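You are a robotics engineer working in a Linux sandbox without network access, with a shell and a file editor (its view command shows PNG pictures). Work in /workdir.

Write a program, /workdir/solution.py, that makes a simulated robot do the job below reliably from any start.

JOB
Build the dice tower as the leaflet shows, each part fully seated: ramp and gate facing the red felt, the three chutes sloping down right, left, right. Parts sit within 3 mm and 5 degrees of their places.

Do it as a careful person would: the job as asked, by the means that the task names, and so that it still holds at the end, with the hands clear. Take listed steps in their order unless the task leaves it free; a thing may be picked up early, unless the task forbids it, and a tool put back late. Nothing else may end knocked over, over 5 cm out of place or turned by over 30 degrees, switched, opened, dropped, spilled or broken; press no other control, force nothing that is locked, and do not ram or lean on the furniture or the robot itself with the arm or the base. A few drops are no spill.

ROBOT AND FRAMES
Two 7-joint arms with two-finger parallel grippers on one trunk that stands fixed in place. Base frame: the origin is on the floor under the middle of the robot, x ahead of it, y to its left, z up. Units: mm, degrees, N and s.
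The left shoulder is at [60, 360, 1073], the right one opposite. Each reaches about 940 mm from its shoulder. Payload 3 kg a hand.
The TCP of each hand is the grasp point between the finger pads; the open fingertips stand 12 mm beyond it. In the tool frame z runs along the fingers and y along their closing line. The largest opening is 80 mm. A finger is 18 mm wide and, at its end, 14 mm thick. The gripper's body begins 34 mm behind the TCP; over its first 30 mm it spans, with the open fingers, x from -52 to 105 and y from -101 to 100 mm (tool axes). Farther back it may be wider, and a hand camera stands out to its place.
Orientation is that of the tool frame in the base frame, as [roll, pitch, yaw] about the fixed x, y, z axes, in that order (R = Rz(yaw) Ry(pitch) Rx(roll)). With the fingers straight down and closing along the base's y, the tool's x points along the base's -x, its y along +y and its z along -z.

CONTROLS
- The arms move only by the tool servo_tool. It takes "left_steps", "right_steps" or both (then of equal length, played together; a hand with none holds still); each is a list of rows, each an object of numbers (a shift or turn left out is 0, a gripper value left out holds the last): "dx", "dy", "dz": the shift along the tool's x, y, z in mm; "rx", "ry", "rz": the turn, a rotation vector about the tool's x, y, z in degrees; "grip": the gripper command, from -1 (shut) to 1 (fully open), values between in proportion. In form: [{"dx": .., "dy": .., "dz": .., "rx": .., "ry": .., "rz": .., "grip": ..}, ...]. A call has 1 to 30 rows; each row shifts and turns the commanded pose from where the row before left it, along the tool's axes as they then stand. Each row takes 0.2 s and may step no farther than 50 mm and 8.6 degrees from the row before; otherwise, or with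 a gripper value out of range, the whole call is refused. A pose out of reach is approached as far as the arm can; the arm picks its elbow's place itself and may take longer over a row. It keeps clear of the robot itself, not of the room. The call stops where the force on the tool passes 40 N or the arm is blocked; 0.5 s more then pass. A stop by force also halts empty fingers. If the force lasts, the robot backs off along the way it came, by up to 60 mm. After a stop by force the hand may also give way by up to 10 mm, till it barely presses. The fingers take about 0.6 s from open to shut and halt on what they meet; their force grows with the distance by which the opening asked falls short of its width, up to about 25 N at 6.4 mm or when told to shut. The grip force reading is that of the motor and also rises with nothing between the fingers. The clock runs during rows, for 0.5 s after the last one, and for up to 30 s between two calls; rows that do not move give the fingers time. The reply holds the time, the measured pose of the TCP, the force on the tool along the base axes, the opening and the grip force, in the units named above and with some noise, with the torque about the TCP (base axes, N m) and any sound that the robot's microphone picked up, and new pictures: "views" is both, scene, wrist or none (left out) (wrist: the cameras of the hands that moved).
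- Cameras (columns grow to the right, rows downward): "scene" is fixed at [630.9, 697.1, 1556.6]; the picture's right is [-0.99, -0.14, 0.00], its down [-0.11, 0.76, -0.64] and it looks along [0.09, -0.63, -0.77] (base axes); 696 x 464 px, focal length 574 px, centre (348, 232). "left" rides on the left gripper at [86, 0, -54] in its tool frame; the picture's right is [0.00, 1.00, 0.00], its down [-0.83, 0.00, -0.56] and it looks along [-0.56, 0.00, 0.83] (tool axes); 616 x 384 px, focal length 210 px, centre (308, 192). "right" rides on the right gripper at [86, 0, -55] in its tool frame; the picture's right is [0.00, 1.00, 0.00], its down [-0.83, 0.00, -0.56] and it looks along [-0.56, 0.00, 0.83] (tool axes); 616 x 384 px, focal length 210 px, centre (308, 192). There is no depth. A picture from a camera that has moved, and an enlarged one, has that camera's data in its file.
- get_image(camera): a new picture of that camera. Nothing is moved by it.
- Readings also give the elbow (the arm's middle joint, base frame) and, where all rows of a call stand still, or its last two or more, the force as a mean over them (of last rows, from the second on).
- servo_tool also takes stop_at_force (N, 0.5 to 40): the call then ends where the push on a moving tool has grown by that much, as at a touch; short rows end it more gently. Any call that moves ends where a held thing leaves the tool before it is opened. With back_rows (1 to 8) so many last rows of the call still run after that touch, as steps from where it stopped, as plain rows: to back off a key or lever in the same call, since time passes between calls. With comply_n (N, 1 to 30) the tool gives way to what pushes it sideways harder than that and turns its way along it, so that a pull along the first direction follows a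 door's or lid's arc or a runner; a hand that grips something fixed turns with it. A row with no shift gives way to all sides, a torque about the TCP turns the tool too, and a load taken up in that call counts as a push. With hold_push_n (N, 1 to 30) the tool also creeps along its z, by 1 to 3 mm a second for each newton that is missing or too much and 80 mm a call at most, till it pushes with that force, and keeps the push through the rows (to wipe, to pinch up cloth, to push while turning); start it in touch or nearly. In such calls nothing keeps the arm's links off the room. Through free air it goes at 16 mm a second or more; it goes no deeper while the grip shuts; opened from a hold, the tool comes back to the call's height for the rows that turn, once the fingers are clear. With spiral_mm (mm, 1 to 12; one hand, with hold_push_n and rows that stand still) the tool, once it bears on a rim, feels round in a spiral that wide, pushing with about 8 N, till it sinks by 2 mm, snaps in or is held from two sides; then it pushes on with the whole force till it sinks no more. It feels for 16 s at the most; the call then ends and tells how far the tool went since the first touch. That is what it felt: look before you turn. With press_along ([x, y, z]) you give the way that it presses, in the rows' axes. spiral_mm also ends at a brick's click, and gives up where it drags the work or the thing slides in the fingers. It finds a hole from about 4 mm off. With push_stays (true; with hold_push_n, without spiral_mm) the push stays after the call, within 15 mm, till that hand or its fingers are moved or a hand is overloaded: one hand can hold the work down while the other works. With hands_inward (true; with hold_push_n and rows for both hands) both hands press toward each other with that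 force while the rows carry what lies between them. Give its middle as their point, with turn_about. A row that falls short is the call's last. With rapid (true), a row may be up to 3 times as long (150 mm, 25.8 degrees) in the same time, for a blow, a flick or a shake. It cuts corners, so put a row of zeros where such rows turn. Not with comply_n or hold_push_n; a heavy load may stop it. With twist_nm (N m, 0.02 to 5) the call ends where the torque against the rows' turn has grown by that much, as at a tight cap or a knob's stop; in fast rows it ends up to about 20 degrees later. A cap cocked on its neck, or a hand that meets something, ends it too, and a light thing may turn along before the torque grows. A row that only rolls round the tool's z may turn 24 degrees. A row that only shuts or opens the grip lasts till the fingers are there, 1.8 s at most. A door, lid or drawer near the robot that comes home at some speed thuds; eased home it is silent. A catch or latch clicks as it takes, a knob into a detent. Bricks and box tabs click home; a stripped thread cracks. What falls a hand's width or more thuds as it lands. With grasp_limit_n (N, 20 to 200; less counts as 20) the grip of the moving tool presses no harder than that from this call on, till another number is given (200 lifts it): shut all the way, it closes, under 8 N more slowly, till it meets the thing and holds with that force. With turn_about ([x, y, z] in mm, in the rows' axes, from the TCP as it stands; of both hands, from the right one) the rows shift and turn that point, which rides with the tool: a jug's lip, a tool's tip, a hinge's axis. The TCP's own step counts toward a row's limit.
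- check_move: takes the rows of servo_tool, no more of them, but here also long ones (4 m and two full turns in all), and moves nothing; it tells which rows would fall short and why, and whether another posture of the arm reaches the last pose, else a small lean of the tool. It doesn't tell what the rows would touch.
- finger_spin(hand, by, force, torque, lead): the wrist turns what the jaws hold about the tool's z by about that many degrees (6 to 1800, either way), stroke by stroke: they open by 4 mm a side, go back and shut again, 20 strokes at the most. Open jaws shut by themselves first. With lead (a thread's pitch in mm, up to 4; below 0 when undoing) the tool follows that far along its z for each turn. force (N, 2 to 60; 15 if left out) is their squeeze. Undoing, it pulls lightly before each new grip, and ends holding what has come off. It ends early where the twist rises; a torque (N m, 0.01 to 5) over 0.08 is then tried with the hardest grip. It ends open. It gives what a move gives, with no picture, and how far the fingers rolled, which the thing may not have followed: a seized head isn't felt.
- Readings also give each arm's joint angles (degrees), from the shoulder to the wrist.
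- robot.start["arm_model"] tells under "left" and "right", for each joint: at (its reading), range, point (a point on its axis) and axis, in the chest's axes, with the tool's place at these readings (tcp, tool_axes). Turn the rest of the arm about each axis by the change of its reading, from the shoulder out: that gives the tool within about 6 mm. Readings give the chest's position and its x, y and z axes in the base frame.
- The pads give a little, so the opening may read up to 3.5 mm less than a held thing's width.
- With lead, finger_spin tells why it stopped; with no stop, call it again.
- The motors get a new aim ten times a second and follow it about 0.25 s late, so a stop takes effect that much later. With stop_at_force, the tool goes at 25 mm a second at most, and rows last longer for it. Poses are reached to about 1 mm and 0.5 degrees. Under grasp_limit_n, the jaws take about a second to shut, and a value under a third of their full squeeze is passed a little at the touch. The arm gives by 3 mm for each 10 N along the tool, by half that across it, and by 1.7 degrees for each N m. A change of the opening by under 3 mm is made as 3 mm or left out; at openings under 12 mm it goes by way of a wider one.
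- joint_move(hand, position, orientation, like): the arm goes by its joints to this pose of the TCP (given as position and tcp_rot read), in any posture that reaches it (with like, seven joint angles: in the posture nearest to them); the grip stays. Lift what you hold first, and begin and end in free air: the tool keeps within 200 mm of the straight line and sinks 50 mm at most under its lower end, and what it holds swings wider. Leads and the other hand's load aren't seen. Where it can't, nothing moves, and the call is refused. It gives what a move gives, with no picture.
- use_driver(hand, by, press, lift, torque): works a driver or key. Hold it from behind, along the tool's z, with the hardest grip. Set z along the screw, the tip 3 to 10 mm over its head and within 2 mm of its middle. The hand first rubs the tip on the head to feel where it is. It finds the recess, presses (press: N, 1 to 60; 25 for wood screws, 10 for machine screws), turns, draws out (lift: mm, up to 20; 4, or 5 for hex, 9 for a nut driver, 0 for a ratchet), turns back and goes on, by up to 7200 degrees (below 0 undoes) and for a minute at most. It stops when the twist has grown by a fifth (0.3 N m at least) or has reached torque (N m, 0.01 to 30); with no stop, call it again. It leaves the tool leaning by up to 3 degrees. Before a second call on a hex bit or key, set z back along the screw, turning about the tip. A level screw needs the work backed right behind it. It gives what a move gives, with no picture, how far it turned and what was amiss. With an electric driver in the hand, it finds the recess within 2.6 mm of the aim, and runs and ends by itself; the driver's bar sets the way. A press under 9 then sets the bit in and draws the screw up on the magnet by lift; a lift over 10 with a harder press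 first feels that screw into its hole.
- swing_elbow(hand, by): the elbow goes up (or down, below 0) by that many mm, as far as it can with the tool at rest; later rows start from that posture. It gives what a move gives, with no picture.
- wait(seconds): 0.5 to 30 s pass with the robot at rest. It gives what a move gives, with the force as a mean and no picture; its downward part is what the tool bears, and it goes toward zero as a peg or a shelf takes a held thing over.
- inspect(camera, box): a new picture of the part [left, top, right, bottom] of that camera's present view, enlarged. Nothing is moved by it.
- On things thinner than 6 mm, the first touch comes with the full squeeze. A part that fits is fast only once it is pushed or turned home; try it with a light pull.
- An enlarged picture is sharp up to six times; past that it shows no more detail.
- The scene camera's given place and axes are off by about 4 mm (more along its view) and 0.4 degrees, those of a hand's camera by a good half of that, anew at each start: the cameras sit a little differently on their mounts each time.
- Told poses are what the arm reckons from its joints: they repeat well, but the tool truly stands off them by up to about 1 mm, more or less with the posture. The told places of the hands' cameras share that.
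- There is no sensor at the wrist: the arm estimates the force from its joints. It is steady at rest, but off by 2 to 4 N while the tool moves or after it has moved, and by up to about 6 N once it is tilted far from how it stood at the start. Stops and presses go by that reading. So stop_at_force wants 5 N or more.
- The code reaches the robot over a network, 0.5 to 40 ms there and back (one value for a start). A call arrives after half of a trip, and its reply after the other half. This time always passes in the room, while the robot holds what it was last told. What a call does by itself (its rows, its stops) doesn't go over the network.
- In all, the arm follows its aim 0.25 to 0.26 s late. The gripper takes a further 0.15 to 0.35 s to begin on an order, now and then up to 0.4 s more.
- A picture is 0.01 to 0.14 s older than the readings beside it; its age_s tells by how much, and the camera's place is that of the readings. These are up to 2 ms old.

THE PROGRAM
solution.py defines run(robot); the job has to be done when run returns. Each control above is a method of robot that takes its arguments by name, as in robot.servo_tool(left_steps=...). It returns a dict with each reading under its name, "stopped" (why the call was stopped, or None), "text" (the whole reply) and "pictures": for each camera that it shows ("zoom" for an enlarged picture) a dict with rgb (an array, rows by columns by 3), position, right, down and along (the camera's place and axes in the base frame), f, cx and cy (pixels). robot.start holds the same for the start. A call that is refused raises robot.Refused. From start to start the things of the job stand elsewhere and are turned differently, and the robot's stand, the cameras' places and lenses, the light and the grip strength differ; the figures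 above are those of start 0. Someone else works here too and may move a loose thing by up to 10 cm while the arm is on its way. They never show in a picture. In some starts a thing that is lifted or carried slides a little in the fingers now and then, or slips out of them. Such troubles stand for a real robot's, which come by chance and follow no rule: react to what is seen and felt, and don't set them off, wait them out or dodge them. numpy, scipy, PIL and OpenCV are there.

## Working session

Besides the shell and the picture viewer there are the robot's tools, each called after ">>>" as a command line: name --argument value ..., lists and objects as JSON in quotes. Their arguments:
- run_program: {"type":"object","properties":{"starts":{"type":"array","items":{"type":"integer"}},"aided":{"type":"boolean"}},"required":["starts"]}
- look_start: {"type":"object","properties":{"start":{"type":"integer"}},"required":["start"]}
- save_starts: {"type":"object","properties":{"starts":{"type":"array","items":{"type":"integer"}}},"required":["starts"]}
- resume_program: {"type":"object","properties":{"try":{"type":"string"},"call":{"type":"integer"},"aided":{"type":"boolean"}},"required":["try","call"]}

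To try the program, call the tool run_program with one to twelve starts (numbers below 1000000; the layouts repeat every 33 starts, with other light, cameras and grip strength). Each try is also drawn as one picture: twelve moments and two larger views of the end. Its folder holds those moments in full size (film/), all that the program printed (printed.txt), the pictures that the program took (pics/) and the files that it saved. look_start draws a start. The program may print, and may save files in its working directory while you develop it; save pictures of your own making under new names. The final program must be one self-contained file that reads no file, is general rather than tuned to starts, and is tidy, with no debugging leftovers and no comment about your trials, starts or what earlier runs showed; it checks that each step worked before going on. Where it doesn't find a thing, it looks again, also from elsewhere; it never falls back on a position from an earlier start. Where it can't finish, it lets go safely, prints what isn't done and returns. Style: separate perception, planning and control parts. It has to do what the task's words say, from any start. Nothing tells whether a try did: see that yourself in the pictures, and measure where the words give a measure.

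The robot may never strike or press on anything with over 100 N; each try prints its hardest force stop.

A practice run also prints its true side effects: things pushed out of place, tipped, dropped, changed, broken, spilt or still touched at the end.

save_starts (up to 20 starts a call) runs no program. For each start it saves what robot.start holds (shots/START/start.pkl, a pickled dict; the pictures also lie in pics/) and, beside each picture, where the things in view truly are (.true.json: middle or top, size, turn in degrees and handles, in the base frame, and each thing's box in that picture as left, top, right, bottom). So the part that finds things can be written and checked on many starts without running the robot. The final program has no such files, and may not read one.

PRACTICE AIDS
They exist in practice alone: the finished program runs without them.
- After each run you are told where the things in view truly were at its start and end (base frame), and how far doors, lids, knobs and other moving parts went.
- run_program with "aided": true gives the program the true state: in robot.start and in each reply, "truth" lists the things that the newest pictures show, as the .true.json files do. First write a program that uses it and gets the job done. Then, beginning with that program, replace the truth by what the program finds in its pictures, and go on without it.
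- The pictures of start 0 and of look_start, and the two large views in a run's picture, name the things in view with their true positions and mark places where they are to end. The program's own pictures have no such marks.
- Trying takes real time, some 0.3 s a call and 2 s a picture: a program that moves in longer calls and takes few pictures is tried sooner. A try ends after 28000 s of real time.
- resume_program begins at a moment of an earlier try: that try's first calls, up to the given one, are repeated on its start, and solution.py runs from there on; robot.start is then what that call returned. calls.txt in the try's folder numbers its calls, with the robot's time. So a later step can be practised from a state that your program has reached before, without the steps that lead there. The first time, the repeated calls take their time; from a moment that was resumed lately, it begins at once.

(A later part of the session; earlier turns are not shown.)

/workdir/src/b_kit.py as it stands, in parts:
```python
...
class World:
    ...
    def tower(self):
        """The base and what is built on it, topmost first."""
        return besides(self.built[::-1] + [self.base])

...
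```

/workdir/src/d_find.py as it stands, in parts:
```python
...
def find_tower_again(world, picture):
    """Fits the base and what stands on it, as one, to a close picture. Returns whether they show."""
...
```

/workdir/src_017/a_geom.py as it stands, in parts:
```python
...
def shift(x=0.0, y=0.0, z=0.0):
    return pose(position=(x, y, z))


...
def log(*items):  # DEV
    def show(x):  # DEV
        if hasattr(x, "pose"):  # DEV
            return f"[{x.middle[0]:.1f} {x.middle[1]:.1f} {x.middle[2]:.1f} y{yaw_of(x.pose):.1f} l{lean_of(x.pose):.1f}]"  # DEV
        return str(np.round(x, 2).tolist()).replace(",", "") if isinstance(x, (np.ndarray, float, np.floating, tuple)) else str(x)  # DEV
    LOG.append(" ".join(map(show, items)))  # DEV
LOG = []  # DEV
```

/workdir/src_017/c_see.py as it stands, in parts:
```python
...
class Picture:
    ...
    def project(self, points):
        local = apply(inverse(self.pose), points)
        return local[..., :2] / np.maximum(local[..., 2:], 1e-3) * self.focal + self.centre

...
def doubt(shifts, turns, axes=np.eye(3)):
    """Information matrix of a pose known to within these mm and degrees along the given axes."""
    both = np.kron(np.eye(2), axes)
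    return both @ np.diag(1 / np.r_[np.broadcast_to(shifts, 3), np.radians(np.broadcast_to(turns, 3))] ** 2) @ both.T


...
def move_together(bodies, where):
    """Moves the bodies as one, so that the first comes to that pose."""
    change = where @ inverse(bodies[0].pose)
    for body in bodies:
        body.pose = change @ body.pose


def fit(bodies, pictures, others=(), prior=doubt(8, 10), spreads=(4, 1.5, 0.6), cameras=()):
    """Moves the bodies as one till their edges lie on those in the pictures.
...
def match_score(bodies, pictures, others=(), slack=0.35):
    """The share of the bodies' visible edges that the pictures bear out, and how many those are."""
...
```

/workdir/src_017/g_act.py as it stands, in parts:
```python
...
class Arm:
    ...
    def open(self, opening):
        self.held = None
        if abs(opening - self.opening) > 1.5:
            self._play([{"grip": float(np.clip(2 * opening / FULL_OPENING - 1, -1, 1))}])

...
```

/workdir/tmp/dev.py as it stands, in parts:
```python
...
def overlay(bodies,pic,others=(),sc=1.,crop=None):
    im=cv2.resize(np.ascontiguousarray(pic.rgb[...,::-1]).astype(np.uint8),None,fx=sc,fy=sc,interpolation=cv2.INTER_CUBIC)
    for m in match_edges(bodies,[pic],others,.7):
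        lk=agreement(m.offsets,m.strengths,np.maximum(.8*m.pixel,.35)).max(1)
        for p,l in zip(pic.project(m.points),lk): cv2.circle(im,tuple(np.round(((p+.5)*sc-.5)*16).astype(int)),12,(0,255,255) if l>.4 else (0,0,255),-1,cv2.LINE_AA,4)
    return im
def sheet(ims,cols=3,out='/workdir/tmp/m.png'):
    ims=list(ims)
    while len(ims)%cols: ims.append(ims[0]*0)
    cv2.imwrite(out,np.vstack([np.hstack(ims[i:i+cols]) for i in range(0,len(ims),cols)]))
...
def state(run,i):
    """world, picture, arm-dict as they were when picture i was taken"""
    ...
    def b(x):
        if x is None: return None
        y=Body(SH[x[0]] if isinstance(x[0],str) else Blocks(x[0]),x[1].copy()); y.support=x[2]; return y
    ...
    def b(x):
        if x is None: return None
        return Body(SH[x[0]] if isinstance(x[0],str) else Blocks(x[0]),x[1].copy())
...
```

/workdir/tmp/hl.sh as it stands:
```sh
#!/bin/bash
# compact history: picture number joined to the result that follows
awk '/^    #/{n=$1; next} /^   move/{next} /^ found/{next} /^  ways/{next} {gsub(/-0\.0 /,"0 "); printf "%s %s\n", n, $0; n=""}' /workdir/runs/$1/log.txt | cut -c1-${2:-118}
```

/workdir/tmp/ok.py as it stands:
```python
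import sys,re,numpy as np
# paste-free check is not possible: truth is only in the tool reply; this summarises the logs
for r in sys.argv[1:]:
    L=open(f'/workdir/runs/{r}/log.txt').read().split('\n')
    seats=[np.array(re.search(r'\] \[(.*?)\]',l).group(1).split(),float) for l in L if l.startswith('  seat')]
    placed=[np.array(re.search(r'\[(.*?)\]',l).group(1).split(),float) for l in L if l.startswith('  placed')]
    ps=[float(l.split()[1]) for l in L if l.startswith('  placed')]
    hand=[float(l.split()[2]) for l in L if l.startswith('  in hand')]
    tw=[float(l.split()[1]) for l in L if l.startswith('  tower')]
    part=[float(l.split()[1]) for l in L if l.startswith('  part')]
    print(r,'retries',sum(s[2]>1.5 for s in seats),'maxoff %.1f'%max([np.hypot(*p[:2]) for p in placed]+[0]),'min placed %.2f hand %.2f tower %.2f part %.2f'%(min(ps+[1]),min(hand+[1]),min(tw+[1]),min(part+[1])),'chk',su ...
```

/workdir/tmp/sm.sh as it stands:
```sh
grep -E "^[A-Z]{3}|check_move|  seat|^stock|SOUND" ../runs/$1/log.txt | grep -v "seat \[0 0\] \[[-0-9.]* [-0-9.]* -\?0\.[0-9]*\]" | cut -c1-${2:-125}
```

>>> run_program --starts '[38,39,41,45,46,51,62,65]' --aided true

```text
start 38: the program ran to its end; ended at 623 s after 395 calls; force stops 0; side effects: none; picture: runs/018_start38/film.png
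truly, at the start (base frame, mm): dice tower base middle [716.0, 58.0, 760.0], turned -84.0 degrees; dice ramp middle [624.0, 143.0, 765.0], turned 71.0 degrees; gatehouse middle [827.0, -46.0, 777.0], turned -90.0 degrees; dice chute middle [707.0, 168.0, 761.0], turned -89.0 degrees; tower storey middle [585.0, 249.0, 767.0], turned 171.0 degrees; dice chute middle [675.0, -206.0, 761.0], turned 56.0 degrees; tower storey middle [750.0, 301.0, 767.0], turned 111.0 degrees; dice chute middle [562.0, -22.0, 760.0], turned -6.0 degrees; tower crown middle [730.0, -104.0, 762.0], turned 152.0 degrees; dice fence middle [827.0, 312.0, 763.0], turned 141.0 degrees; dice tower work board middle [718.0, 58.0, 744.0], turned -84.0 degrees
truly, at the end (base frame, mm): dice tower base middle [716.0, 58.0, 760.0], turned -84.0 degrees; dice ramp middle [763.0, 63.0, 770.0], turned -84.0 degrees; gatehouse middle [763.0, 63.0, 782.0], turned -84.0 degrees; dice chute middle [763.0, 63.0, 817.0], turned -84.0 degrees; tower storey middle [763.0, 62.0, 841.0], turned 6.0 degrees; dice chute middle [762.0, 62.0, 913.0], turned -84.0 degrees; tower storey middle [762.0, 62.0, 889.0], turned -174.0 degrees; dice chute middle [762.0, 62.0, 865.0], turned 96.0 degrees; tower crown middle [763.0, 63.0, 932.0], turned 96.0 degrees; dice fence middle [643.0, 50.0, 768.0], turned -84.0 degrees
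Looking again: a part slipped out of the fingers

start 39: the program ran to its end; ended at 586 s after 367 calls; force stops 0; side effects: none; picture: runs/018_start39/film.png
truly, at the start (base frame, mm): dice tower base middle [708.0, 75.0, 760.0], turned -90.0 degrees; dice ramp middle [589.0, 283.0, 765.0], turned 137.0 degrees; gatehouse middle [809.0, -40.0, 777.0], turned -96.0 degrees; dice chute middle [670.0, 200.0, 761.0], turned -50.0 degrees; tower storey middle [674.0, 364.0, 764.0], turned -73.0 degrees; dice chute middle [703.0, -102.0, 761.0], turned -118.0 degrees; tower storey middle [791.0, 304.0, 767.0], turned 59.0 degrees; dice chute middle [613.0, -41.0, 761.0], turned 6.0 degrees; tower crown middle [826.0, -158.0, 762.0], turned -30.0 degrees; dice fence middle [562.0, 121.0, 763.0], turned -142.0 degrees; dice tower work board middle [711.0, 75.0, 744.0], turned -90.0 degrees
truly, at the end (base frame, mm): dice tower base middle [708.0, 74.0, 760.0], turned -90.0 degrees; dice ramp middle [755.0, 74.0, 770.0], turned -90.0 degrees; gatehouse middle [755.0, 75.0, 782.0], turned -90.0 degrees; dice chute middle [755.0, 75.0, 865.0], turned 90.0 degrees; tower storey middle [755.0, 74.0, 841.0], turned -180.0 degrees; dice chute middle [754.0, 75.0, 913.0], turned -90.0 degrees; tower storey middle [754.0, 75.0, 889.0], turned 180.0 degrees; dice chute middle [755.0, 74.0, 817.0], turned -90.0 degrees; tower crown middle [754.0, 75.0, 932.0], turned 0.0 degrees; dice fence middle [635.0, 75.0, 768.0], turned 90.0 degrees
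Looking again: injected drop

start 41: the program ran to its end; ended at 618 s after 385 calls; force stops 0; side effects: none; picture: runs/018_start41/film.png
truly, at the start (base frame, mm): dice tower base middle [711.0, 82.0, 760.0], turned -93.0 degrees; dice ramp middle [575.0, 212.0, 765.0], turned 18.0 degrees; gatehouse middle [805.0, -39.0, 777.0], turned -99.0 degrees; dice chute middle [703.0, 206.0, 761.0], turned 112.0 degrees; tower storey middle [759.0, 325.0, 767.0], turned 80.0 degrees; dice chute middle [725.0, -132.0, 761.0], turned -129.0 degrees; tower storey middle [615.0, 372.0, 765.0], turned 88.0 degrees; dice chute middle [568.0, -92.0, 761.0], turned 50.0 degrees; tower crown middle [707.0, -33.0, 762.0], turned -88.0 degrees; dice fence middle [814.0, 327.0, 763.0], turned 79.0 degrees; dice tower work board middle [713.0, 81.0, 744.0], turned -93.0 degrees
truly, at the end (base frame, mm): dice tower base middle [711.0, 81.0, 760.0], turned -93.0 degrees; dice ramp middle [758.0, 79.0, 770.0], turned -93.0 degrees; gatehouse middle [758.0, 79.0, 782.0], turned -93.0 degrees; dice chute middle [758.0, 78.0, 913.0], turned -94.0 degrees; tower storey middle [758.0, 78.0, 841.0], turned -4.0 degrees; dice chute middle [758.0, 78.0, 865.0], turned 86.0 degrees; tower storey middle [758.0, 78.0, 889.0], turned -4.0 degrees; dice chute middle [758.0, 78.0, 817.0], turned -93.0 degrees; tower crown middle [758.0, 78.0, 932.0], turned -3.0 degrees; dice fence middle [638.0, 85.0, 768.0], turned 87.0 degrees
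Looking again: injected drop
Looking again: no third chute in sight and in reach

start 45: the program ran to its end; ended at 529 s after 336 calls; force stops 0; side effects: none; picture: runs/018_start45/film.png
truly, at the start (base frame, mm): dice tower base middle [719.0, 66.0, 760.0], turned -86.0 degrees; dice ramp middle [584.0, 200.0, 765.0], turned 169.0 degrees; gatehouse middle [879.0, -122.0, 777.0], turned 93.0 degrees; dice chute middle [696.0, 154.0, 761.0], turned 3.0 degrees; tower storey middle [732.0, 289.0, 767.0], turned 103.0 degrees; dice chute middle [748.0, -161.0, 761.0], turned -48.0 degrees; tower storey middle [829.0, 303.0, 767.0], turned 26.0 degrees; dice chute middle [648.0, -125.0, 761.0], turned -14.0 degrees; tower crown middle [729.0, -48.0, 762.0], turned -81.0 degrees; dice fence middle [575.0, 323.0, 763.0], turned -73.0 degrees; dice tower work board middle [722.0, 67.0, 744.0], turned -86.0 degrees
truly, at the end (base frame, mm): dice tower base middle [719.0, 66.0, 760.0], turned -87.0 degrees; dice ramp middle [767.0, 69.0, 770.0], turned -86.0 degrees; gatehouse middle [767.0, 70.0, 782.0], turned -86.0 degrees; dice chute middle [767.0, 70.0, 817.0], turned -86.0 degrees; tower storey middle [767.0, 70.0, 889.0], turned -176.0 degrees; dice chute middle [767.0, 70.0, 913.0], turned -86.0 degrees; tower storey middle [766.0, 70.0, 841.0], turned 4.0 degrees; dice chute middle [766.0, 70.0, 865.0], turned 94.0 degrees; tower crown middle [767.0, 70.0, 932.0], turned -176.0 degrees; dice fence middle [647.0, 63.0, 768.0], turned -87.0 degrees
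Looking again: injected drop

start 46: the program ran to its end; ended at 708 s after 427 calls; force stops 0; side effects: none; picture: runs/018_start46/film.png
truly, at the start (base frame, mm): dice tower base middle [702.0, 66.0, 760.0], turned -92.0 degrees; dice ramp middle [570.0, 185.0, 765.0], turned -101.0 degrees; gatehouse middle [765.0, -169.0, 777.0], turned 19.0 degrees; dice chute middle [690.0, 161.0, 761.0], turned -94.0 degrees; tower storey middle [806.0, 173.0, 767.0], turned -85.0 degrees; dice chute middle [667.0, -179.0, 761.0], turned 144.0 degrees; tower storey middle [825.0, 275.0, 767.0], turned -10.0 degrees; dice chute middle [604.0, -46.0, 761.0], turned 4.0 degrees; tower crown middle [698.0, -22.0, 762.0], turned 6.0 degrees; dice fence middle [701.0, 313.0, 763.0], turned -61.0 degrees; dice tower work board middle [705.0, 66.0, 744.0], turned -92.0 degrees
truly, at the end (base frame, mm): dice tower base middle [702.0, 66.0, 760.0], turned -92.0 degrees; dice ramp middle [750.0, 65.0, 770.0], turned -92.0 degrees; gatehouse middle [749.0, 65.0, 782.0], turned -91.0 degrees; dice chute middle [749.0, 65.0, 817.0], turned -91.0 degrees; tower storey middle [749.0, 65.0, 841.0], turned -1.0 degrees; dice chute middle [749.0, 65.0, 913.0], turned -91.0 degrees; tower storey middle [749.0, 65.0, 889.0], turned -2.0 degrees; dice chute middle [749.0, 65.0, 865.0], turned 89.0 degrees; tower crown middle [924.0, 129.0, 768.0], turned -108.0 degrees; dice fence middle [701.0, 313.0, 763.0], turned -61.0 degrees
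Looking again: injected drop
Looking again: no crown in sight and in reach
Looking again: no crown in sight and in reach
Looking again: no crown in sight and in reach
Looking again: no crown in sight and in reach
Looking again: no crown in sight and in reach
Not done: crown, fence

start 51: the program ran to its end; ended at 475 s after 304 calls; force stops 0; side effects: none; picture: runs/018_start51/film.png
truly, at the start (base frame, mm): dice tower base middle [712.0, 80.0, 760.0], turned -90.0 degrees; dice ramp middle [546.0, 182.0, 763.0], turned 55.0 degrees; gatehouse middle [813.0, -35.0, 777.0], turned -96.0 degrees; dice chute middle [715.0, 190.0, 761.0], turned -95.0 degrees; tower storey middle [813.0, 190.0, 767.0], turned -83.0 degrees; dice chute middle [721.0, -212.0, 758.0], turned -179.0 degrees; tower storey middle [589.0, 316.0, 767.0], turned -100.0 degrees; dice chute middle [584.0, -85.0, 761.0], turned 163.0 degrees; tower crown middle [699.0, -129.0, 762.0], turned -84.0 degrees; dice fence middle [757.0, 313.0, 763.0], turned -20.0 degrees; dice tower work board middle [715.0, 80.0, 744.0], turned -90.0 degrees
truly, at the end (base frame, mm): dice tower base middle [712.0, 80.0, 760.0], turned -90.0 degrees; dice ramp middle [759.0, 80.0, 770.0], turned -90.0 degrees; gatehouse middle [760.0, 80.0, 782.0], turned -90.0 degrees; dice chute middle [759.0, 80.0, 865.0], turned 90.0 degrees; tower storey middle [760.0, 80.0, 841.0], turned -90.0 degrees; dice chute middle [759.0, 80.0, 913.0], turned -90.0 degrees; tower storey middle [759.0, 80.0, 889.0], turned 90.0 degrees; dice chute middle [760.0, 80.0, 817.0], turned -90.0 degrees; tower crown middle [759.0, 80.0, 932.0], turned 180.0 degrees; dice fence middle [640.0, 80.0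, 768.0], turned -90.0 degrees
Looking again: injected drop

start 62: the program ran to its end; ended at 424 s after 280 calls; force stops 0; side effects: none; picture: runs/018_start62/film.png
truly, at the start (base frame, mm): dice tower base middle [675.0, 73.0, 760.0], turned -87.0 degrees; dice ramp middle [594.0, 237.0, 765.0], turned -79.0 degrees; gatehouse middle [669.0, -120.0, 777.0], turned 100.0 degrees; dice chute middle [680.0, 230.0, 761.0], turned -52.0 degrees; tower storey middle [814.0, 190.0, 767.0], turned -83.0 degrees; dice chute middle [778.0, -146.0, 761.0], turned -96.0 degrees; tower storey middle [675.0, 364.0, 765.0], turned -4.0 degrees; dice chute middle [567.0, -77.0, 761.0], turned -76.0 degrees; tower crown middle [697.0, -212.0, 759.0], turned -101.0 degrees; dice fence middle [858.0, 322.0, 763.0], turned -131.0 degrees; dice tower work board middle [715.0, 81.0, 744.0], turned -90.0 degrees
truly, at the end (base frame, mm): dice tower base middle [676.0, 73.0, 760.0], turned -87.0 degrees; dice ramp middle [724.0, 75.0, 770.0], turned -87.0 degrees; gatehouse middle [724.0, 75.0, 782.0], turned -87.0 degrees; dice chute middle [724.0, 75.0, 865.0], turned 93.0 degrees; tower storey middle [724.0, 75.0, 841.0], turned -177.0 degrees; dice chute middle [724.0, 75.0, 913.0], turned -87.0 degrees; tower storey middle [724.0, 75.0, 889.0], turned 3.0 degrees; dice chute middle [724.0, 75.0, 817.0], turned -87.0 degrees; tower crown middle [724.0, 75.0, 932.0], turned 3.0 degrees; dice fence middle [603.0, 70.0, 768.0], turned -87.0 degrees

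start 65: the program ran to its end; ended at 418 s after 267 calls; force stops 0; side effects: none; picture: runs/018_start65/film.png
truly, at the start (base frame, mm): dice tower base middle [731.0, 72.0, 760.0], turned -88.0 degrees; dice ramp middle [663.0, 156.0, 765.0], turned 135.0 degrees; gatehouse middle [776.0, -233.0, 773.0], turned 65.0 degrees; dice chute middle [761.0, 182.0, 761.0], turned -93.0 degrees; tower storey middle [859.0, 185.0, 767.0], turned -81.0 degrees; dice chute middle [772.0, -138.0, 761.0], turned -84.0 degrees; tower storey middle [719.0, 336.0, 767.0], turned 25.0 degrees; dice chute middle [678.0, -25.0, 761.0], turned 43.0 degrees; tower crown middle [769.0, -43.0, 762.0], turned -83.0 degrees; dice fence middle [644.0, 303.0, 763.0], turned -38.0 degrees; dice tower work board middle [765.0, 72.0, 744.0], turned -88.0 degrees
truly, at the end (base frame, mm): dice tower base middle [731.0, 72.0, 760.0], turned -87.0 degrees; dice ramp middle [779.0, 75.0, 770.0], turned -88.0 degrees; gatehouse middle [779.0, 74.0, 782.0], turned -88.0 degrees; dice chute middle [779.0, 74.0, 817.0], turned -88.0 degrees; tower storey middle [779.0, 74.0, 841.0], turned -178.0 degrees; dice chute middle [779.0, 74.0, 913.0], turned -88.0 degrees; tower storey middle [778.0, 74.0, 889.0], turned -88.0 degrees; dice chute middle [779.0, 74.0, 865.0], turned 92.0 degrees; tower crown middle [779.0, 75.0, 932.0], turned -178.0 degrees; dice fence middle [659.0, 69.0, 768.0], turned -88.0 degrees
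```

```bash
cd /workdir/tmp; grep -A60 "injected" ../runs/018_start46/log.txt | grep -E "found|stock|TROUB|calib|check" | head; grep -E "^ found|^stock|calibrated" ../runs/018_start46/log.txt | tail -22 | cut -c1-150 | grep -v fence; grep calibrated ../runs/018_start46/log.txt | cut -c1-200;  echo; bash hl.sh 018_start38 | grep -A22 -m1 "GATEH" | cut -c1-110; grep "ways gate" ../runs/018_start38/log.txt; echo; bash sm.sh 018_start41 | sed -n 5,30p; grep -h "rubs" ../runs/018_*/log.txt
```

```text
TROUBLE injected drop
 found fence [701.2 312.2 762.5 y119.1 l1.1] [0.77 0.66]
 found crown [924.1 128.6 767.2 y-165.2 l90.2] [0.75]
stock 7 2 [701.7 65.3 760.1 y-91.4 l0.2]
TROUBLE no crown in sight and in reach
 found chute [689.9 160.6 761.1 y-93.4 l0.4] [0.76 0.67 0.62 0.67]
 found chute [603.3 -47.0 761.3 y4.5 l0.2] [0.73 0.62 0.55 0.62]
 found gatehouse [764.0 -169.1 777.3 y19.1 l0.9] [0.72 0.71 0.69 0.7]
 found storey [805.3 172.8 766.2 y95.8 l1.2] [0.71]
 found storey [824.8 274.2 765.8 y80.0 l1.3] [0.69]
stock 0 9 [702.0 65.4 760.3 y-91.5 l0.1]
 found crown [924.1 128.6 767.2 y-165.2 l90.2] [0.75]
stock 7 2 [701.7 65.3 760.1 y-91.4 l0.2]
 found crown [924.0 128.7 767.2 y-165.4 l90.1] [0.75]
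stock 7 2 [701.5 65.4 760.2 y-91.5 l0.2]
 found crown [924.0 128.7 767.3 y-165.3 l90.2] [0.77]
stock 7 2 [701.5 65.3 760.0 y-91.5 l0.3]
 found crown [923.9 128.6 767.3 y-165.4 l90.2] [0.76]
stock 7 2 [701.6 65.3 760.1 y-91.5 l0.2]
 found crown [924.1 128.6 767.1 y-165.4 l90.2] [0.74]
stock 7 2 [701.6 65.4 760.0 y-91.5 l0.2]
calibrated 0.74 [702.0 65.4 760.3 y-91.5 l0.1] [704.4 65.2 748.8 y88.5 l0.0] [1044.9 91.7 883.2 y12.0 l34.0] [0.76 -0.96 0.2] [0.54 0.58 5.79]

#truth GATEHOUSE gatehouse [826.1 -47.1 778.6 y89.4 l0.4] right aside [0.0 1.2 45.29] lean 20 20 yaw 179 150
#truth   part 0.73 [1.41 0.5 -2.02 -0.12 -0.23 0.34]
#truth    shut 55.8 21.8 
#truth   in hand 0.68 0.83 1 [0.53 0.76 0.09 0.04 -0.03 -0.04]
#truth   in hand 0.58 0.82 29 [0 0.04 0.0 0.01 0.04 -0.01]
#truth   part 0.59 [0.02 0.05 -1.04 0.36 0.29 -0.07]
#truth GATEHOUSE gatehouse [597.9 146.4 776.4 y59.6 l0.1] left final [0.0 -0.61 45.45] lean 10 10 yaw -30 -174
#truth   part 0.67 [-0.18 0.28 2.11 -0.11 -0.1 -0.19]
#truth    shut 55.8 21.9 
#truth   in hand 0.61 0.75 1 [-0.16 0.61 -0.26 -0.18 -0.03 0.24]
#truth   in hand 0.71 0.86 1 [0.03 0.01 0.05 -0.04 0.01 0.02]
   tower 0.61 [0.04 0.18 -0.09 -0.01 -0.04 -0.05]
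#truth   in hand 0.73 0.83 1 [-0.05 -0.02 -0.05 -0.03 -0.04 0.06]
   tower 0.89 [-0.21 -0.01 -0.12 0 0.01 -0.04]
#truth   seat [0 0] [0.14 0.33 0.96] 0.32 0.05
#truth   tower 0.73 [0.02 -0.22 0.69 -0.02 0.06 0.08]
   part 0.77 [0.17 -0.14 0 0.12 -0.06 -0.07]
   placed 1.0 [0.07 0.49 0.27] -179.83 0.22
#truth    elbow [-2.0 57.0 36.0 77.0 -46.0 51.0 -128.0] [21.0 50.0 4.0 79.0 -11.0 43.0 -143.0] 
 GATEHOUSE gatehouse [763.1 61.6 783.7 y95.7 l0.2] left final [0.0 0.0 45.5] lean 0 0 yaw 6 -174
#truth   part 0.86 [-0.49 0.43 -0.28 -0.14 0.1 0.05]
#truth    shut 55.8 21.4 
#truth   in hand 0.82 0.72 1 [0.06 0.6 0.04 0.03 0.03 0.19]
  ways gatehouse [-0.04 -0.02 0.0 -0.02] [-0.33 -0.22 0.0 -0.19]
  ways gatehouse [0.0 -0.01 -0.02 -0.01] [0.0 -0.29 -0.55 -0.33]
  ways gatehouse [0.0 -0.02 -0.03 -0.02] [0.0 -0.52 -0.82 -0.55]

FIRST CHUTE chute [568.6 -91.7 760.4 y50.4 l0.6] left final [0.0 0.0 16.5] lean 1 0 yaw -40 177
FIRST STOREY storey [760.1 325.4 767.0 y170.3 l0.6] left final [0.0 0.0 21.5] lean 1 0 yaw -10 -93
SECOND CHUTE chute [702.9 206.2 761.4 y112.3 l0.3] left final [0.0 0.0 16.5] lean 0 0 yaw -68 -93
TROUBLE injected drop
stock 4 5 [711.2 81.3 760.9 y-93.3 l0.3]
SECOND CHUTE chute [725.5 -131.4 761.4 y-129.0 l0.6] right final [0.0 1.2 16.29] lean 21 20 yaw 141 -3
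SECOND STOREY storey [615.7 372.6 764.7 y-92.3 l15.8] left final [0.0 0.0 21.5] lean 16 0 yaw -92 177
TROUBLE no third chute in sight and in reach
stock 6 3 [711.4 81.6 761.2 y-93.3 l0.3]
THIRD CHUTE chute [683.6 83.4 766.8 y85.8 l0.1] right aside [0.0 12.61 29.45] lean 10 10 yaw -4 180
THIRD CHUTE chute [585.5 -141.7 761.7 y-89.9 l0.3] left final [0.0 0.0 16.5] lean 0 0 yaw -180 177
CROWN crown [707.2 -33.3 762.5 y91.6 l0.1] left final [0.0 0.0 16.5] lean 0 0 yaw -88 -4
FENCE fence [814.0 327.3 764.6 y78.1 l0.2] left final [0.0 0.0 33.5] lean 0 0 yaw -12 -4
stock 9 0 [711.3 81.3 760.8 y-93.3 l0.2]
  rubs [0.49 0.41 2.07]
  rubs [0.37 1.22 3.95]
```

View /workdir/runs/018_start46/film.png

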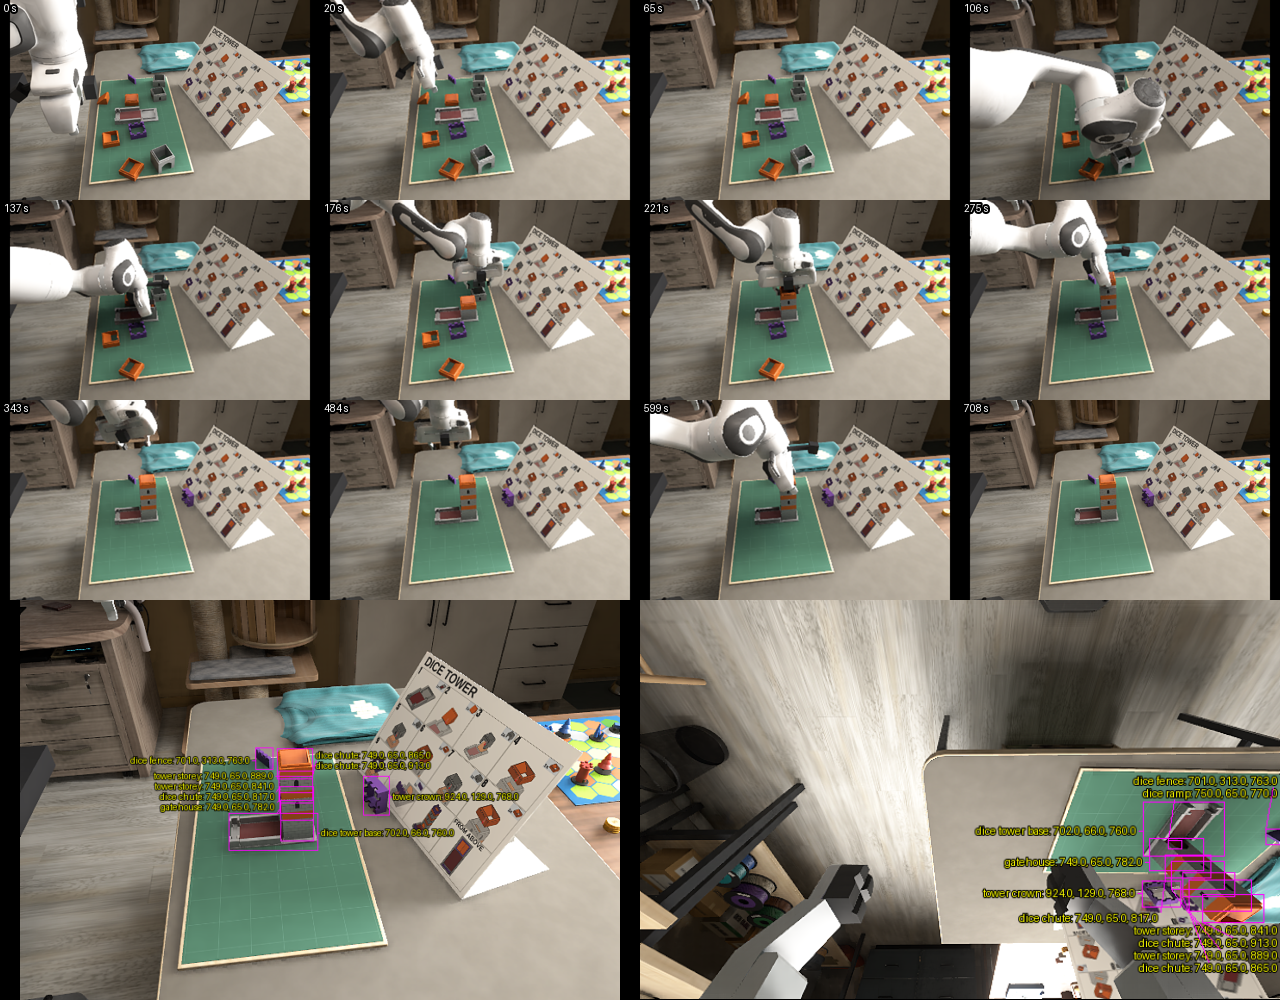

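```bash
cd /workdir/tmp; grep -h -A3 "rubs" ../runs/018_*/log.txt | grep -v "#" | cut -c1-130; python ok.py $(ls ../runs | grep -E "^018_") | cut -c5-; for r in 018_start65 018_start62 018_start45; do grep -h "ways" ../runs/$r/log.txt | cut -c1-90; done; grep -c "^GATE" ../runs/018_start65/log.txt
```

```text
  rubs [0.49 0.41 2.07]
   move l 6 [0.69 0.48 2.76 -0.34 -0.06 -0.24]  [1.3 -1.2 9.2] 55.6 [-10 50 34 85 16 43 -90]
  seat [0 0] [-0.38 0.7 1.97] -0.24 0.35
--
  rubs [0.37 1.22 3.95]
   move l 9 [0.03 -0.36 1.55 0.08 0.17 -0.17]  [-2.8 1.3 4.9] 55.4 [25 57 -4 69 9 63 -159]
  seat [0 0] [0.26 1.21 0.75] -0.05 0.19
start38 retries 5 maxoff 0.5 min placed 1.00 hand 0.58 tower 0.55 part 0.59 chk 0 ref 0 aside 1 cpu 61
start39 retries 1 maxoff 1.2 min placed 1.00 hand 0.47 tower 0.54 part 0.51 chk 0 ref 0 aside 2 cpu 75
start41 retries 0 maxoff 0.6 min placed 1.00 hand 0.60 tower 0.55 part 0.62 chk 0 ref 0 aside 1 cpu 80
start45 retries 1 maxoff 0.7 min placed 1.00 hand 0.61 tower 0.55 part 0.66 chk 0 ref 0 aside 1 cpu 55
start46 retries 0 maxoff 0.7 min placed 1.00 hand 0.63 tower 0.58 part 0.65 chk 0 ref 0 aside 0 cpu 114
start51 retries 0 maxoff 0.7 min placed 1.00 hand 0.59 tower 0.59 part 0.61 chk 0 ref 0 aside 0 cpu 64
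start62 retries 2 maxoff 0.8 min placed 1.00 hand 0.64 tower 0.56 part 0.63 chk 0 ref 0 aside 0 cpu 45
start65 retries 0 maxoff 0.9 min placed 1.00 hand 0.61 tower 0.56 part 0.62 chk 0 ref 0 aside 0 cpu 46
  ways gatehouse [0.0 -0.01 -0.02 -0.02] [0.0 -0.26 -0.31 -0.22]
  ways gatehouse [0.0 -0.02 -0.03 -0.02] [0.0 -0.47 -0.58 -0.44]
  ways chute [0.0 -0.12 -0.19 -0.12] [0.0 -2.19 -3.38 -2.2]
  ways chute [0.0 -0.07 -0.1 -0.04] [0.0 -2.9 -4.39 -2.61]
  ways chute [0.0 -0.16 -0.25 -0.15] [0.0 -2.67 -4.18 -2.63]
  ways chute [0.0 -0.09 -0.15 -0.09] [0.0 -3.55 -5.69 -3.48]
  ways chute [0.0 -0.22 -0.34 -0.21] [0.0 -3.15 -4.98 -3.13]
  ways chute [0.0 -0.09 -0.2 -0.13] [0.0 -4.1 -6.97 -4.41]
  ways fence [0.0 -0.39] [0.0 -5.2]
  ways fence [0.0 -0.32] [0.0 -8.37]
  ways gatehouse [0.0 -0.01 -0.03 -0.01] [0.0 -0.3 -0.47 -0.3]
  ways gatehouse [0.0 -0.03 -0.03 -0.03] [0.0 -0.57 -0.77 -0.58]
  ways chute [0.0 -0.11 -0.19 -0.12] [0.0 -2.08 -3.42 -2.2]
  ways chute [0.0 -0.07 -0.1 -0.04] [0.0 -2.76 -4.37 -2.57]
  ways chute [0.0 -0.15 -0.21 -0.14] [0.0 -2.46 -3.53 -2.32]
  ways chute [0.0 -0.1 -0.1 -0.05] [0.0 -3.45 -4.51 -2.86]
  ways chute [0.0 -0.15 -0.23 -0.14] [0.0 -2.38 -3.73 -2.31]
  ways chute [0.0 -0.1 -0.09 -0.04] [0.0 -3.35 -4.67 -2.68]
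  ways fence [0.0 -0.4] [0.0 -5.28]
  ways fence [0.0 -0.36] [0.0 -8.84]
  ways gatehouse [0.0 -0.01 -0.02 -0.01] [0.0 -0.2 -0.43 -0.2]
  ways gatehouse [0.0 -0.02 -0.03 -0.01] [0.0 -0.36 -0.72 -0.3]
  ways gatehouse [0.0 -0.03 -0.04 -0.02] [0.0 -0.62 -1.12 -0.55]
  ways gatehouse [0.0 -0.02 -0.03 -0.02] [0.0 -0.78 -1.39 -0.77]
  ways chute [0.0 -0.15 -0.21 -0.14] [0.0 -2.46 -3.6 -2.38]
  ways chute [0.0 -0.11 -0.13 -0.09] [0.0 -3.54 -4.88 -3.23]
  ways chute [0.0 -0.13 -0.17 -0.12] [0.0 -2.31 -3.22 -2.1]
  ways chute [0.0 -0.1 -0.09 -0.06] [0.0 -3.28 -4.1 -2.69]
  ways chute [0.0 -0.1 -0.13 -0.11] [0.0 -1.86 -2.59 -1.95]
  ways chute [0.0 -0.06 -0.09 -0.1] [0.0 -2.41 -3.51 -2.97]
  ways fence [0.0 -0.39] [0.0 -4.82]
  ways fence [0.0 -0.31] [0.0 -3.79]
  ways fence [0.0 -0.35] [0.0 -7.27]
1
```

```bash
cd /workdir/tmp; grep -v "#" ../runs/018_start38/log.txt | grep -E -B1 "^[A-Z]{3}|seat|rubs|placed" | grep -vE "^--|elbow|ways|found" | sed -E 's/stopped in row ([0-9]+).*\[([^]]*)\] ([0-9.]+) \[/STOP\1 [\2] \3 [/' | cut -c1-135 | head -60
```

```text
FAULT ('wrongway', 180)
   move r 26 [0.7 0.2 1.5 -0.4 -0.2 0.1]  [0.7 -1.3 -3.6] 80.0 [-29 -32 15 147 8 64 -20]
RAMP ramp [624.2 143.0 766.0 y70.7 l0.6] left final [0.0 11.39 23.45] lean 10 10 yaw -19 -174
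   move l 11 [0.47 -0.13 1.17 -0.13 0.0 0.08]  [0.8 0.0 3.1] 44.9 [10 62 19 71 -30 44 -136]
  seat [0 0] [0.24 0.45 0.37] 0.08 0.13
  part 0.95 [-0.29 -0.02 -0.1 0.14 0.01 0.04]
  placed 1.0 [0.22 0.5 0.37] 0.09 0.06
   move l 28 [0.5 -1.2 2.9 0.0 0.1 -0.1]  [0.2 -1.3 -1.1] 64.7 [-16 -31 4 147 2 64 -14]
GATEHOUSE gatehouse [826.1 -47.1 778.6 y89.4 l0.4] right aside [0.0 1.2 45.29] lean 20 20 yaw 179 150
   move r 23 [1.7 -0.5 -0.7 -0.1 -0.2 0.2]  [0.9 0.9 -3.4] 75.7 [-12 -30 -1 147 0 63 -12]
GATEHOUSE gatehouse [597.9 146.4 776.4 y59.6 l0.1] left final [0.0 -0.61 45.45] lean 10 10 yaw -30 -174
   move l 23 [-0.72 0.01 1.76 0.01 -0.05 0.23]  [-0.2 0.6 3.0] 55.8 [0 61 33 75 -46 48 -127]
  seat [0 0] [0.14 0.33 0.96] 0.32 0.05
  placed 1.0 [0.07 0.49 0.27] -179.83 0.22
GATEHOUSE gatehouse [763.1 61.6 783.7 y95.7 l0.2] left final [0.0 0.0 45.5] lean 0 0 yaw 6 -174
   move l 24 [0.47 -0.2 8.52 -0.04 -0.28 0.15] STOP21 [-0.7 -0.9 0.7] 55.4 [20 59 4 66 -5 55 -149]
  seat [0 0] [0.52 1.68 7.72] 0.24 0.28
   move l 23 [0.67 -0.5 26.67 0.13 -0.52 0.27] STOP9 [0.4 -0.4 -0.5] 55.4 [20 55 5 70 -6 53 -148]
  seat [0 0] [0.72 2.07 25.88] 0.36 0.53
   move l 24 [0.61 -0.78 26.58 0.58 -0.21 -0.06] STOP10 [-0.2 -0.1 1.0] 55.4 [20 56 5 69 -7 54 -147]
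  seat [0.0 0.6] [0.56 2.34 25.79] 0.03 0.61
   move l 24 [0.65 -0.47 26.63 0.22 -0.38 0.45] STOP10 [0.3 0.2 0.0] 55.4 [19 55 6 70 -8 53 -147]
  seat [0.0 -0.6] [0.59 1.33 25.83] 0.54 0.44
   move l 24 [1.0 -0.6 26.78 -0.06 -0.07 -0.05] STOP10 [0.0 -1.1 0.6] 55.4 [18 56 7 69 -8 54 -147]
  seat [0.6 0.0] [1.59 1.96 25.98] 0.04 0.09
   move l 24 [-0.74 -0.38 1.43 -0.07 -0.1 0.01]  [0.3 0.4 1.4] 55.4 [18 58 8 69 -9 52 -147]
  seat [-0.6 0.0] [0.01 0.32 0.63] 0.1 0.13
  placed 1.0 [0.02 -0.05 0.23] -0.03 0.11
FIRST CHUTE chute [707.2 167.2 761.9 y-89.2 l0.3] left final [0.0 0.0 16.5] lean 0 0 yaw -89 -84
   move l 11 [-0.23 -0.44 0.81 -0.13 0.23 -0.25]  [2.0 -0.9 2.8] 55.8 [27 57 -6 67 6 56 -64]
  seat [0 0] [0.45 -0.34 0.01] -0.25 0.26
  placed 1.0 [0.14 -0.21 0.33] -0.14 0.14
FIRST STOREY storey [584.8 248.7 767.9 y-98.6 l0.2] left final [0.0 -0.61 21.45] lean 10 10 yaw -9 -174
   move l 11 [0.8 -0.3 0.7 -0.02 0.11 -0.29]  [0.8 -0.6 2.6] 55.8 [21 50 4 80 -11 42 -144]
  seat [0 0] [0.39 0.72 -0.1] -0.29 0.12
  part 0.8 [-0.07 0.03 -0.02 -0.05 -0.2 0.08]
  placed 1.0 [0.37 0.37 0.37] -0.2 0.16
SECOND CHUTE chute [561.6 -21.9 760.9 y-6.1 l16.0] left final [1.2 0.0 19.29] lean 6 20 yaw 175 -84
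   move l 11 [0.27 0.03 0.61 -0.28 -0.02 -0.18]  [-0.8 0.4 -0.2] 55.0 [11 46 9 84 35 43 -92]
  seat [0 0] [-0.13 -0.25 -0.16] -0.18 0.28
  placed 1.0 [-0.33 -0.14 0.12] -0.16 0.15
SECOND STOREY storey [750.6 299.9 767.8 y-159.1 l0.4] left final [0.0 0.0 21.5] lean 0 0 yaw -159 -84
   move l 11 [-0.61 0.04 0.75 -0.08 0.03 -0.19]  [-0.8 -0.5 2.3] 55.8 [29 51 -9 67 8 62 -65]
  seat [0 0] [-0.07 -0.62 -0.05] -0.19 0.09
  part 0.87 [0.4 -0.14 0.14 0.07 0.12 0.1]
  placed 1.0 [-0.01 -0.25 0.66] -0.05 0.16
   move l 17 [-0.7 -0.9 0.8 0.1 0.0 0.1]  [0.4 -1.1 -0.5] 75.7 [16 -34 -25 147 -15 66 1]
THIRD CHUTE chute [674.2 -205.6 762.0 y55.9 l0.6] right final [0.0 -1.2 16.29] lean 20 20 yaw -34 -174
   move r 12 [-0.09 0.13 0.14 -0.02 -0.05 -0.06]  [1.3 -1.6 -0.3] 55.8 [11 57 34 67 -46 50 -132]
  seat [0 0] [-0.13 -0.06 -0.66] -0.06 0.05
  placed 1.0 [0.25 -0.0 0.17] -0.22 0.25
CROWN crown [729.6 -104.6 762.8 y-28.3 l0.1] left final [-1.2 0.0 16.29] lean 20 20 yaw -28 -84
   move l 10 [0.23 -0.11 0.48 0.09 0.0 0.09]  [1.2 -0.4 1.7] 55.8 [2 45 24 80 2 50 -67]
  seat [0 0] [0.11 0.23 -0.32] 0.09 0.09
  part 0.86 [0.04 -0.3 0.42 -0.17 -0.11 0.15]
  placed 1.0 [0.1 0.06 0.17] 0.09 0.12
FENCE fence [826.9 311.5 764.2 y140.6 l0.2] left final [0.0 0.31 33.49] lean 5 5 yaw -129 6
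   move l 28 [138.41 196.39 28.2 -0.94 -2.56 -102.21] STOP7 [0.3 -0.2 0.6] 0.0 [0 46 12 81 -15 54 -79]
TROUBLE a part slipped out of the fingers
   move r 26 [0.4 -0.6 -0.7 -0.1 0.1 0.1]  [-0.1 -0.6 -2.8] 79.6 [-21 -31 8 147 4 64 -16]
```

```bash
cd /workdir/tmp; cat > lo.py <<'E'
import os,re,sys
rows={'tower':[],'part':[],'in':[],'placed':[]}
for r in sorted(x for x in os.listdir('/workdir/runs') if x[:3] >= sys.argv[1]):
    f=f'/workdir/runs/{r}/log.txt'
    if not os.path.exists(f): continue
    cur='';i=0
    for l in open(f):
        if re.match(r'^[A-Z]{3}',l): cur=l.split(' [')[0]
        m=re.match(r'^    #(\d+)',l)
        if m: i=int(m.group(1))
        t=l.split()
        if l.startswith('  ') and t and t[0] in rows: rows[t[0]].append((float(t[2] if t[0]=='in' else t[1]),r,i,cur))
for k,v in rows.items():
    print(k,len(v)); [print('  ',*x) for x in sorted(v)[:9 if k=='tower' else 5]]
E
python lo.py 015
```

```text
tower 993
   0.44 016_start48 185 SECOND CHUTE chute
   0.44 016_start54 139 SECOND CHUTE chute
   0.45 016_start50 183 THIRD CHUTE chute
   0.45 017_start57 222 THIRD CHUTE chute
   0.46 015_start40 245 CROWN crown
   0.47 016_start47 218 THIRD CHUTE chute
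   0.47 016_start47 240 CROWN crown
   0.47 016_start50 103 FIRST CHUTE chute
   0.48 015_start39 201 CROWN crown
part 490
   0.09 016_start54 151 SECOND STOREY storey
   0.51 018_start39 218 SECOND STOREY storey
   0.54 017_start55 146 GATEHOUSE gatehouse
   0.55 017_start55 101 GATEHOUSE gatehouse
   0.55 017_start55 127 GATEHOUSE gatehouse
in 1035
   0.37 017_start54 164 SECOND STOREY storey
   0.47 018_start39 256 SECOND STOREY storey
   0.48 018_start39 264 SECOND STOREY storey
   0.51 015_start40 183 THIRD CHUTE chute
   0.52 016_start49 137 GATEHOUSE gatehouse
placed 309
   0.52 015_start41 183 THIRD CHUTE chute
   0.52 017_start55 171 GATEHOUSE gatehouse
   0.53 015_start38 187 THIRD CHUTE chute
   0.54 015_start37 83 GATEHOUSE gatehouse
   0.59 016_start54 82 GATEHOUSE gatehouse
```

```bash
cd /workdir/tmp; cat > u3.py <<'E'
from dev import *
from d_find import *
ims=[]
for arg in sys.argv[1:]:
    run,i=arg.split(':'); w,p,a=state(run,int(i)); find_tower_again(w,p)
    print(arg,[ (b.shape.name[:4],*np.round(match_score([b],[p],w.kit,.7),2)) for b in w.tower])
    im=cv2.resize(overlay(w.tower,p,w.kit,1.),(616,384)); cv2.putText(im,arg,(5,15),0,.5,(255,255,255),1); ims.append(im)
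sheet(ims,2)
E
python u3.py 016_start48:185 016_start54:139 017_start57:222 016_start47:240 | sed 's/np.float64//g'
```

```text
016_start48:185 [('stor', (0.43), (136.16)), ('chut', (0.0), (0.0)), ('gate', (0.0), (0.0)), ('ramp', (0.0), (0.0)), ('base', (0.0), (0.0))]
016_start54:139 [('stor', (0.49), (138.44)), ('chut', (0.16), (25.06)), ('gate', (0.0), (0.0)), ('ramp', (0.0), (0.0)), ('base', (0.0), (0.0))]
017_start57:222 [('stor', (0.44), (93.07)), ('chut', (0.72), (8.32)), ('stor', (0.0), (0.0)), ('chut', (0.0), (0.0)), ('gate', (0.0), (0.0)), ('ramp', (0.0), (0.0)), ('base', (0.41), (46.48))]
016_start47:240 [('chut', (0.46), (125.12)), ('stor', (0.71), (8.6)), ('chut', (0.0), (0.0)), ('stor', (0.0), (0.0)), ('chut', (0.0), (0.0)), ('gate', (0.0), (0.0)), ('ramp', (0.0), (0.0)), ('base', (0.0), (0.0))]
```

View /workdir/tmp/m.png

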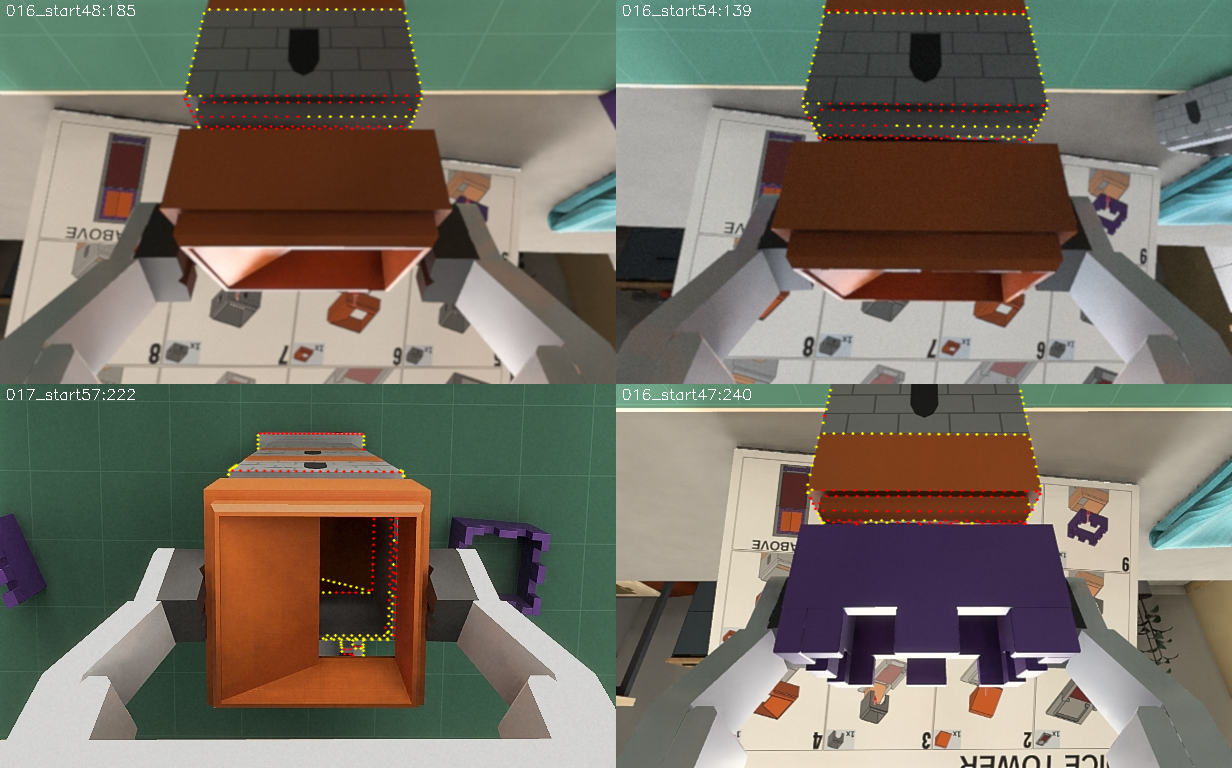

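```bash
cd /workdir/tmp; cat > u6.py <<'E'
from dev import *
from d_find import *
import re,a_geom
rng=np.random.default_rng(int(sys.argv[1])); out=[]; outp=[]
for run in (['016_start48','017_start57','016_start47','015_start40'],['017_start54','016_start50','017_start62','017_start59'])[int(sys.argv[1])]:
    L=open(f'/workdir/runs/{run}/log.txt').read().split('\n'); i=0
    for l in L:
        m=re.match(r'^    #(\d+)',l)
        if m: i=int(m.group(1))
        if l.startswith('  tower') or l.startswith('  part'):
            w,p,a=state(run,i); ang=rng.uniform(0,6.28); d=rng.uniform(12,60); mv=shift(d*np.cos(ang),d*np.sin(ang))
            if l.startswith('  tower'):
                move_together(w.tower,mv@w.tower[0].pose); find_tower_again(w,p); out.append(float(a_geom.LOG[-1].split()[1]))
            else:
                b=min(w.loose,key=lambda b:np.linalg.norm(p.project(b.middle)-p.size/2)); b.pose=mv@b.pose
                outp.append(fit([b],[p],w.kit,doubt(2.2,2.7),(3.5,1.2,.45)))
print('tower',len(out),np.percentile(out,[50,75,90,95,99,100]).round(2),'part',len(outp),np.percentile(outp,[50,75,90,95,99,100]).round(2))
E
python u6.py 0 & python u6.py 1; wait
```

```text
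tower 110 [0.11 0.18 0.26 0.31 0.49 0.5 ] part 36 [0.1  0.15 0.2  0.28 0.32 0.34]
tower 134 [0.11 0.2  0.26 0.34 0.51 0.69] part 41 [0.11 0.19 0.26 0.26 0.35 0.36]
```

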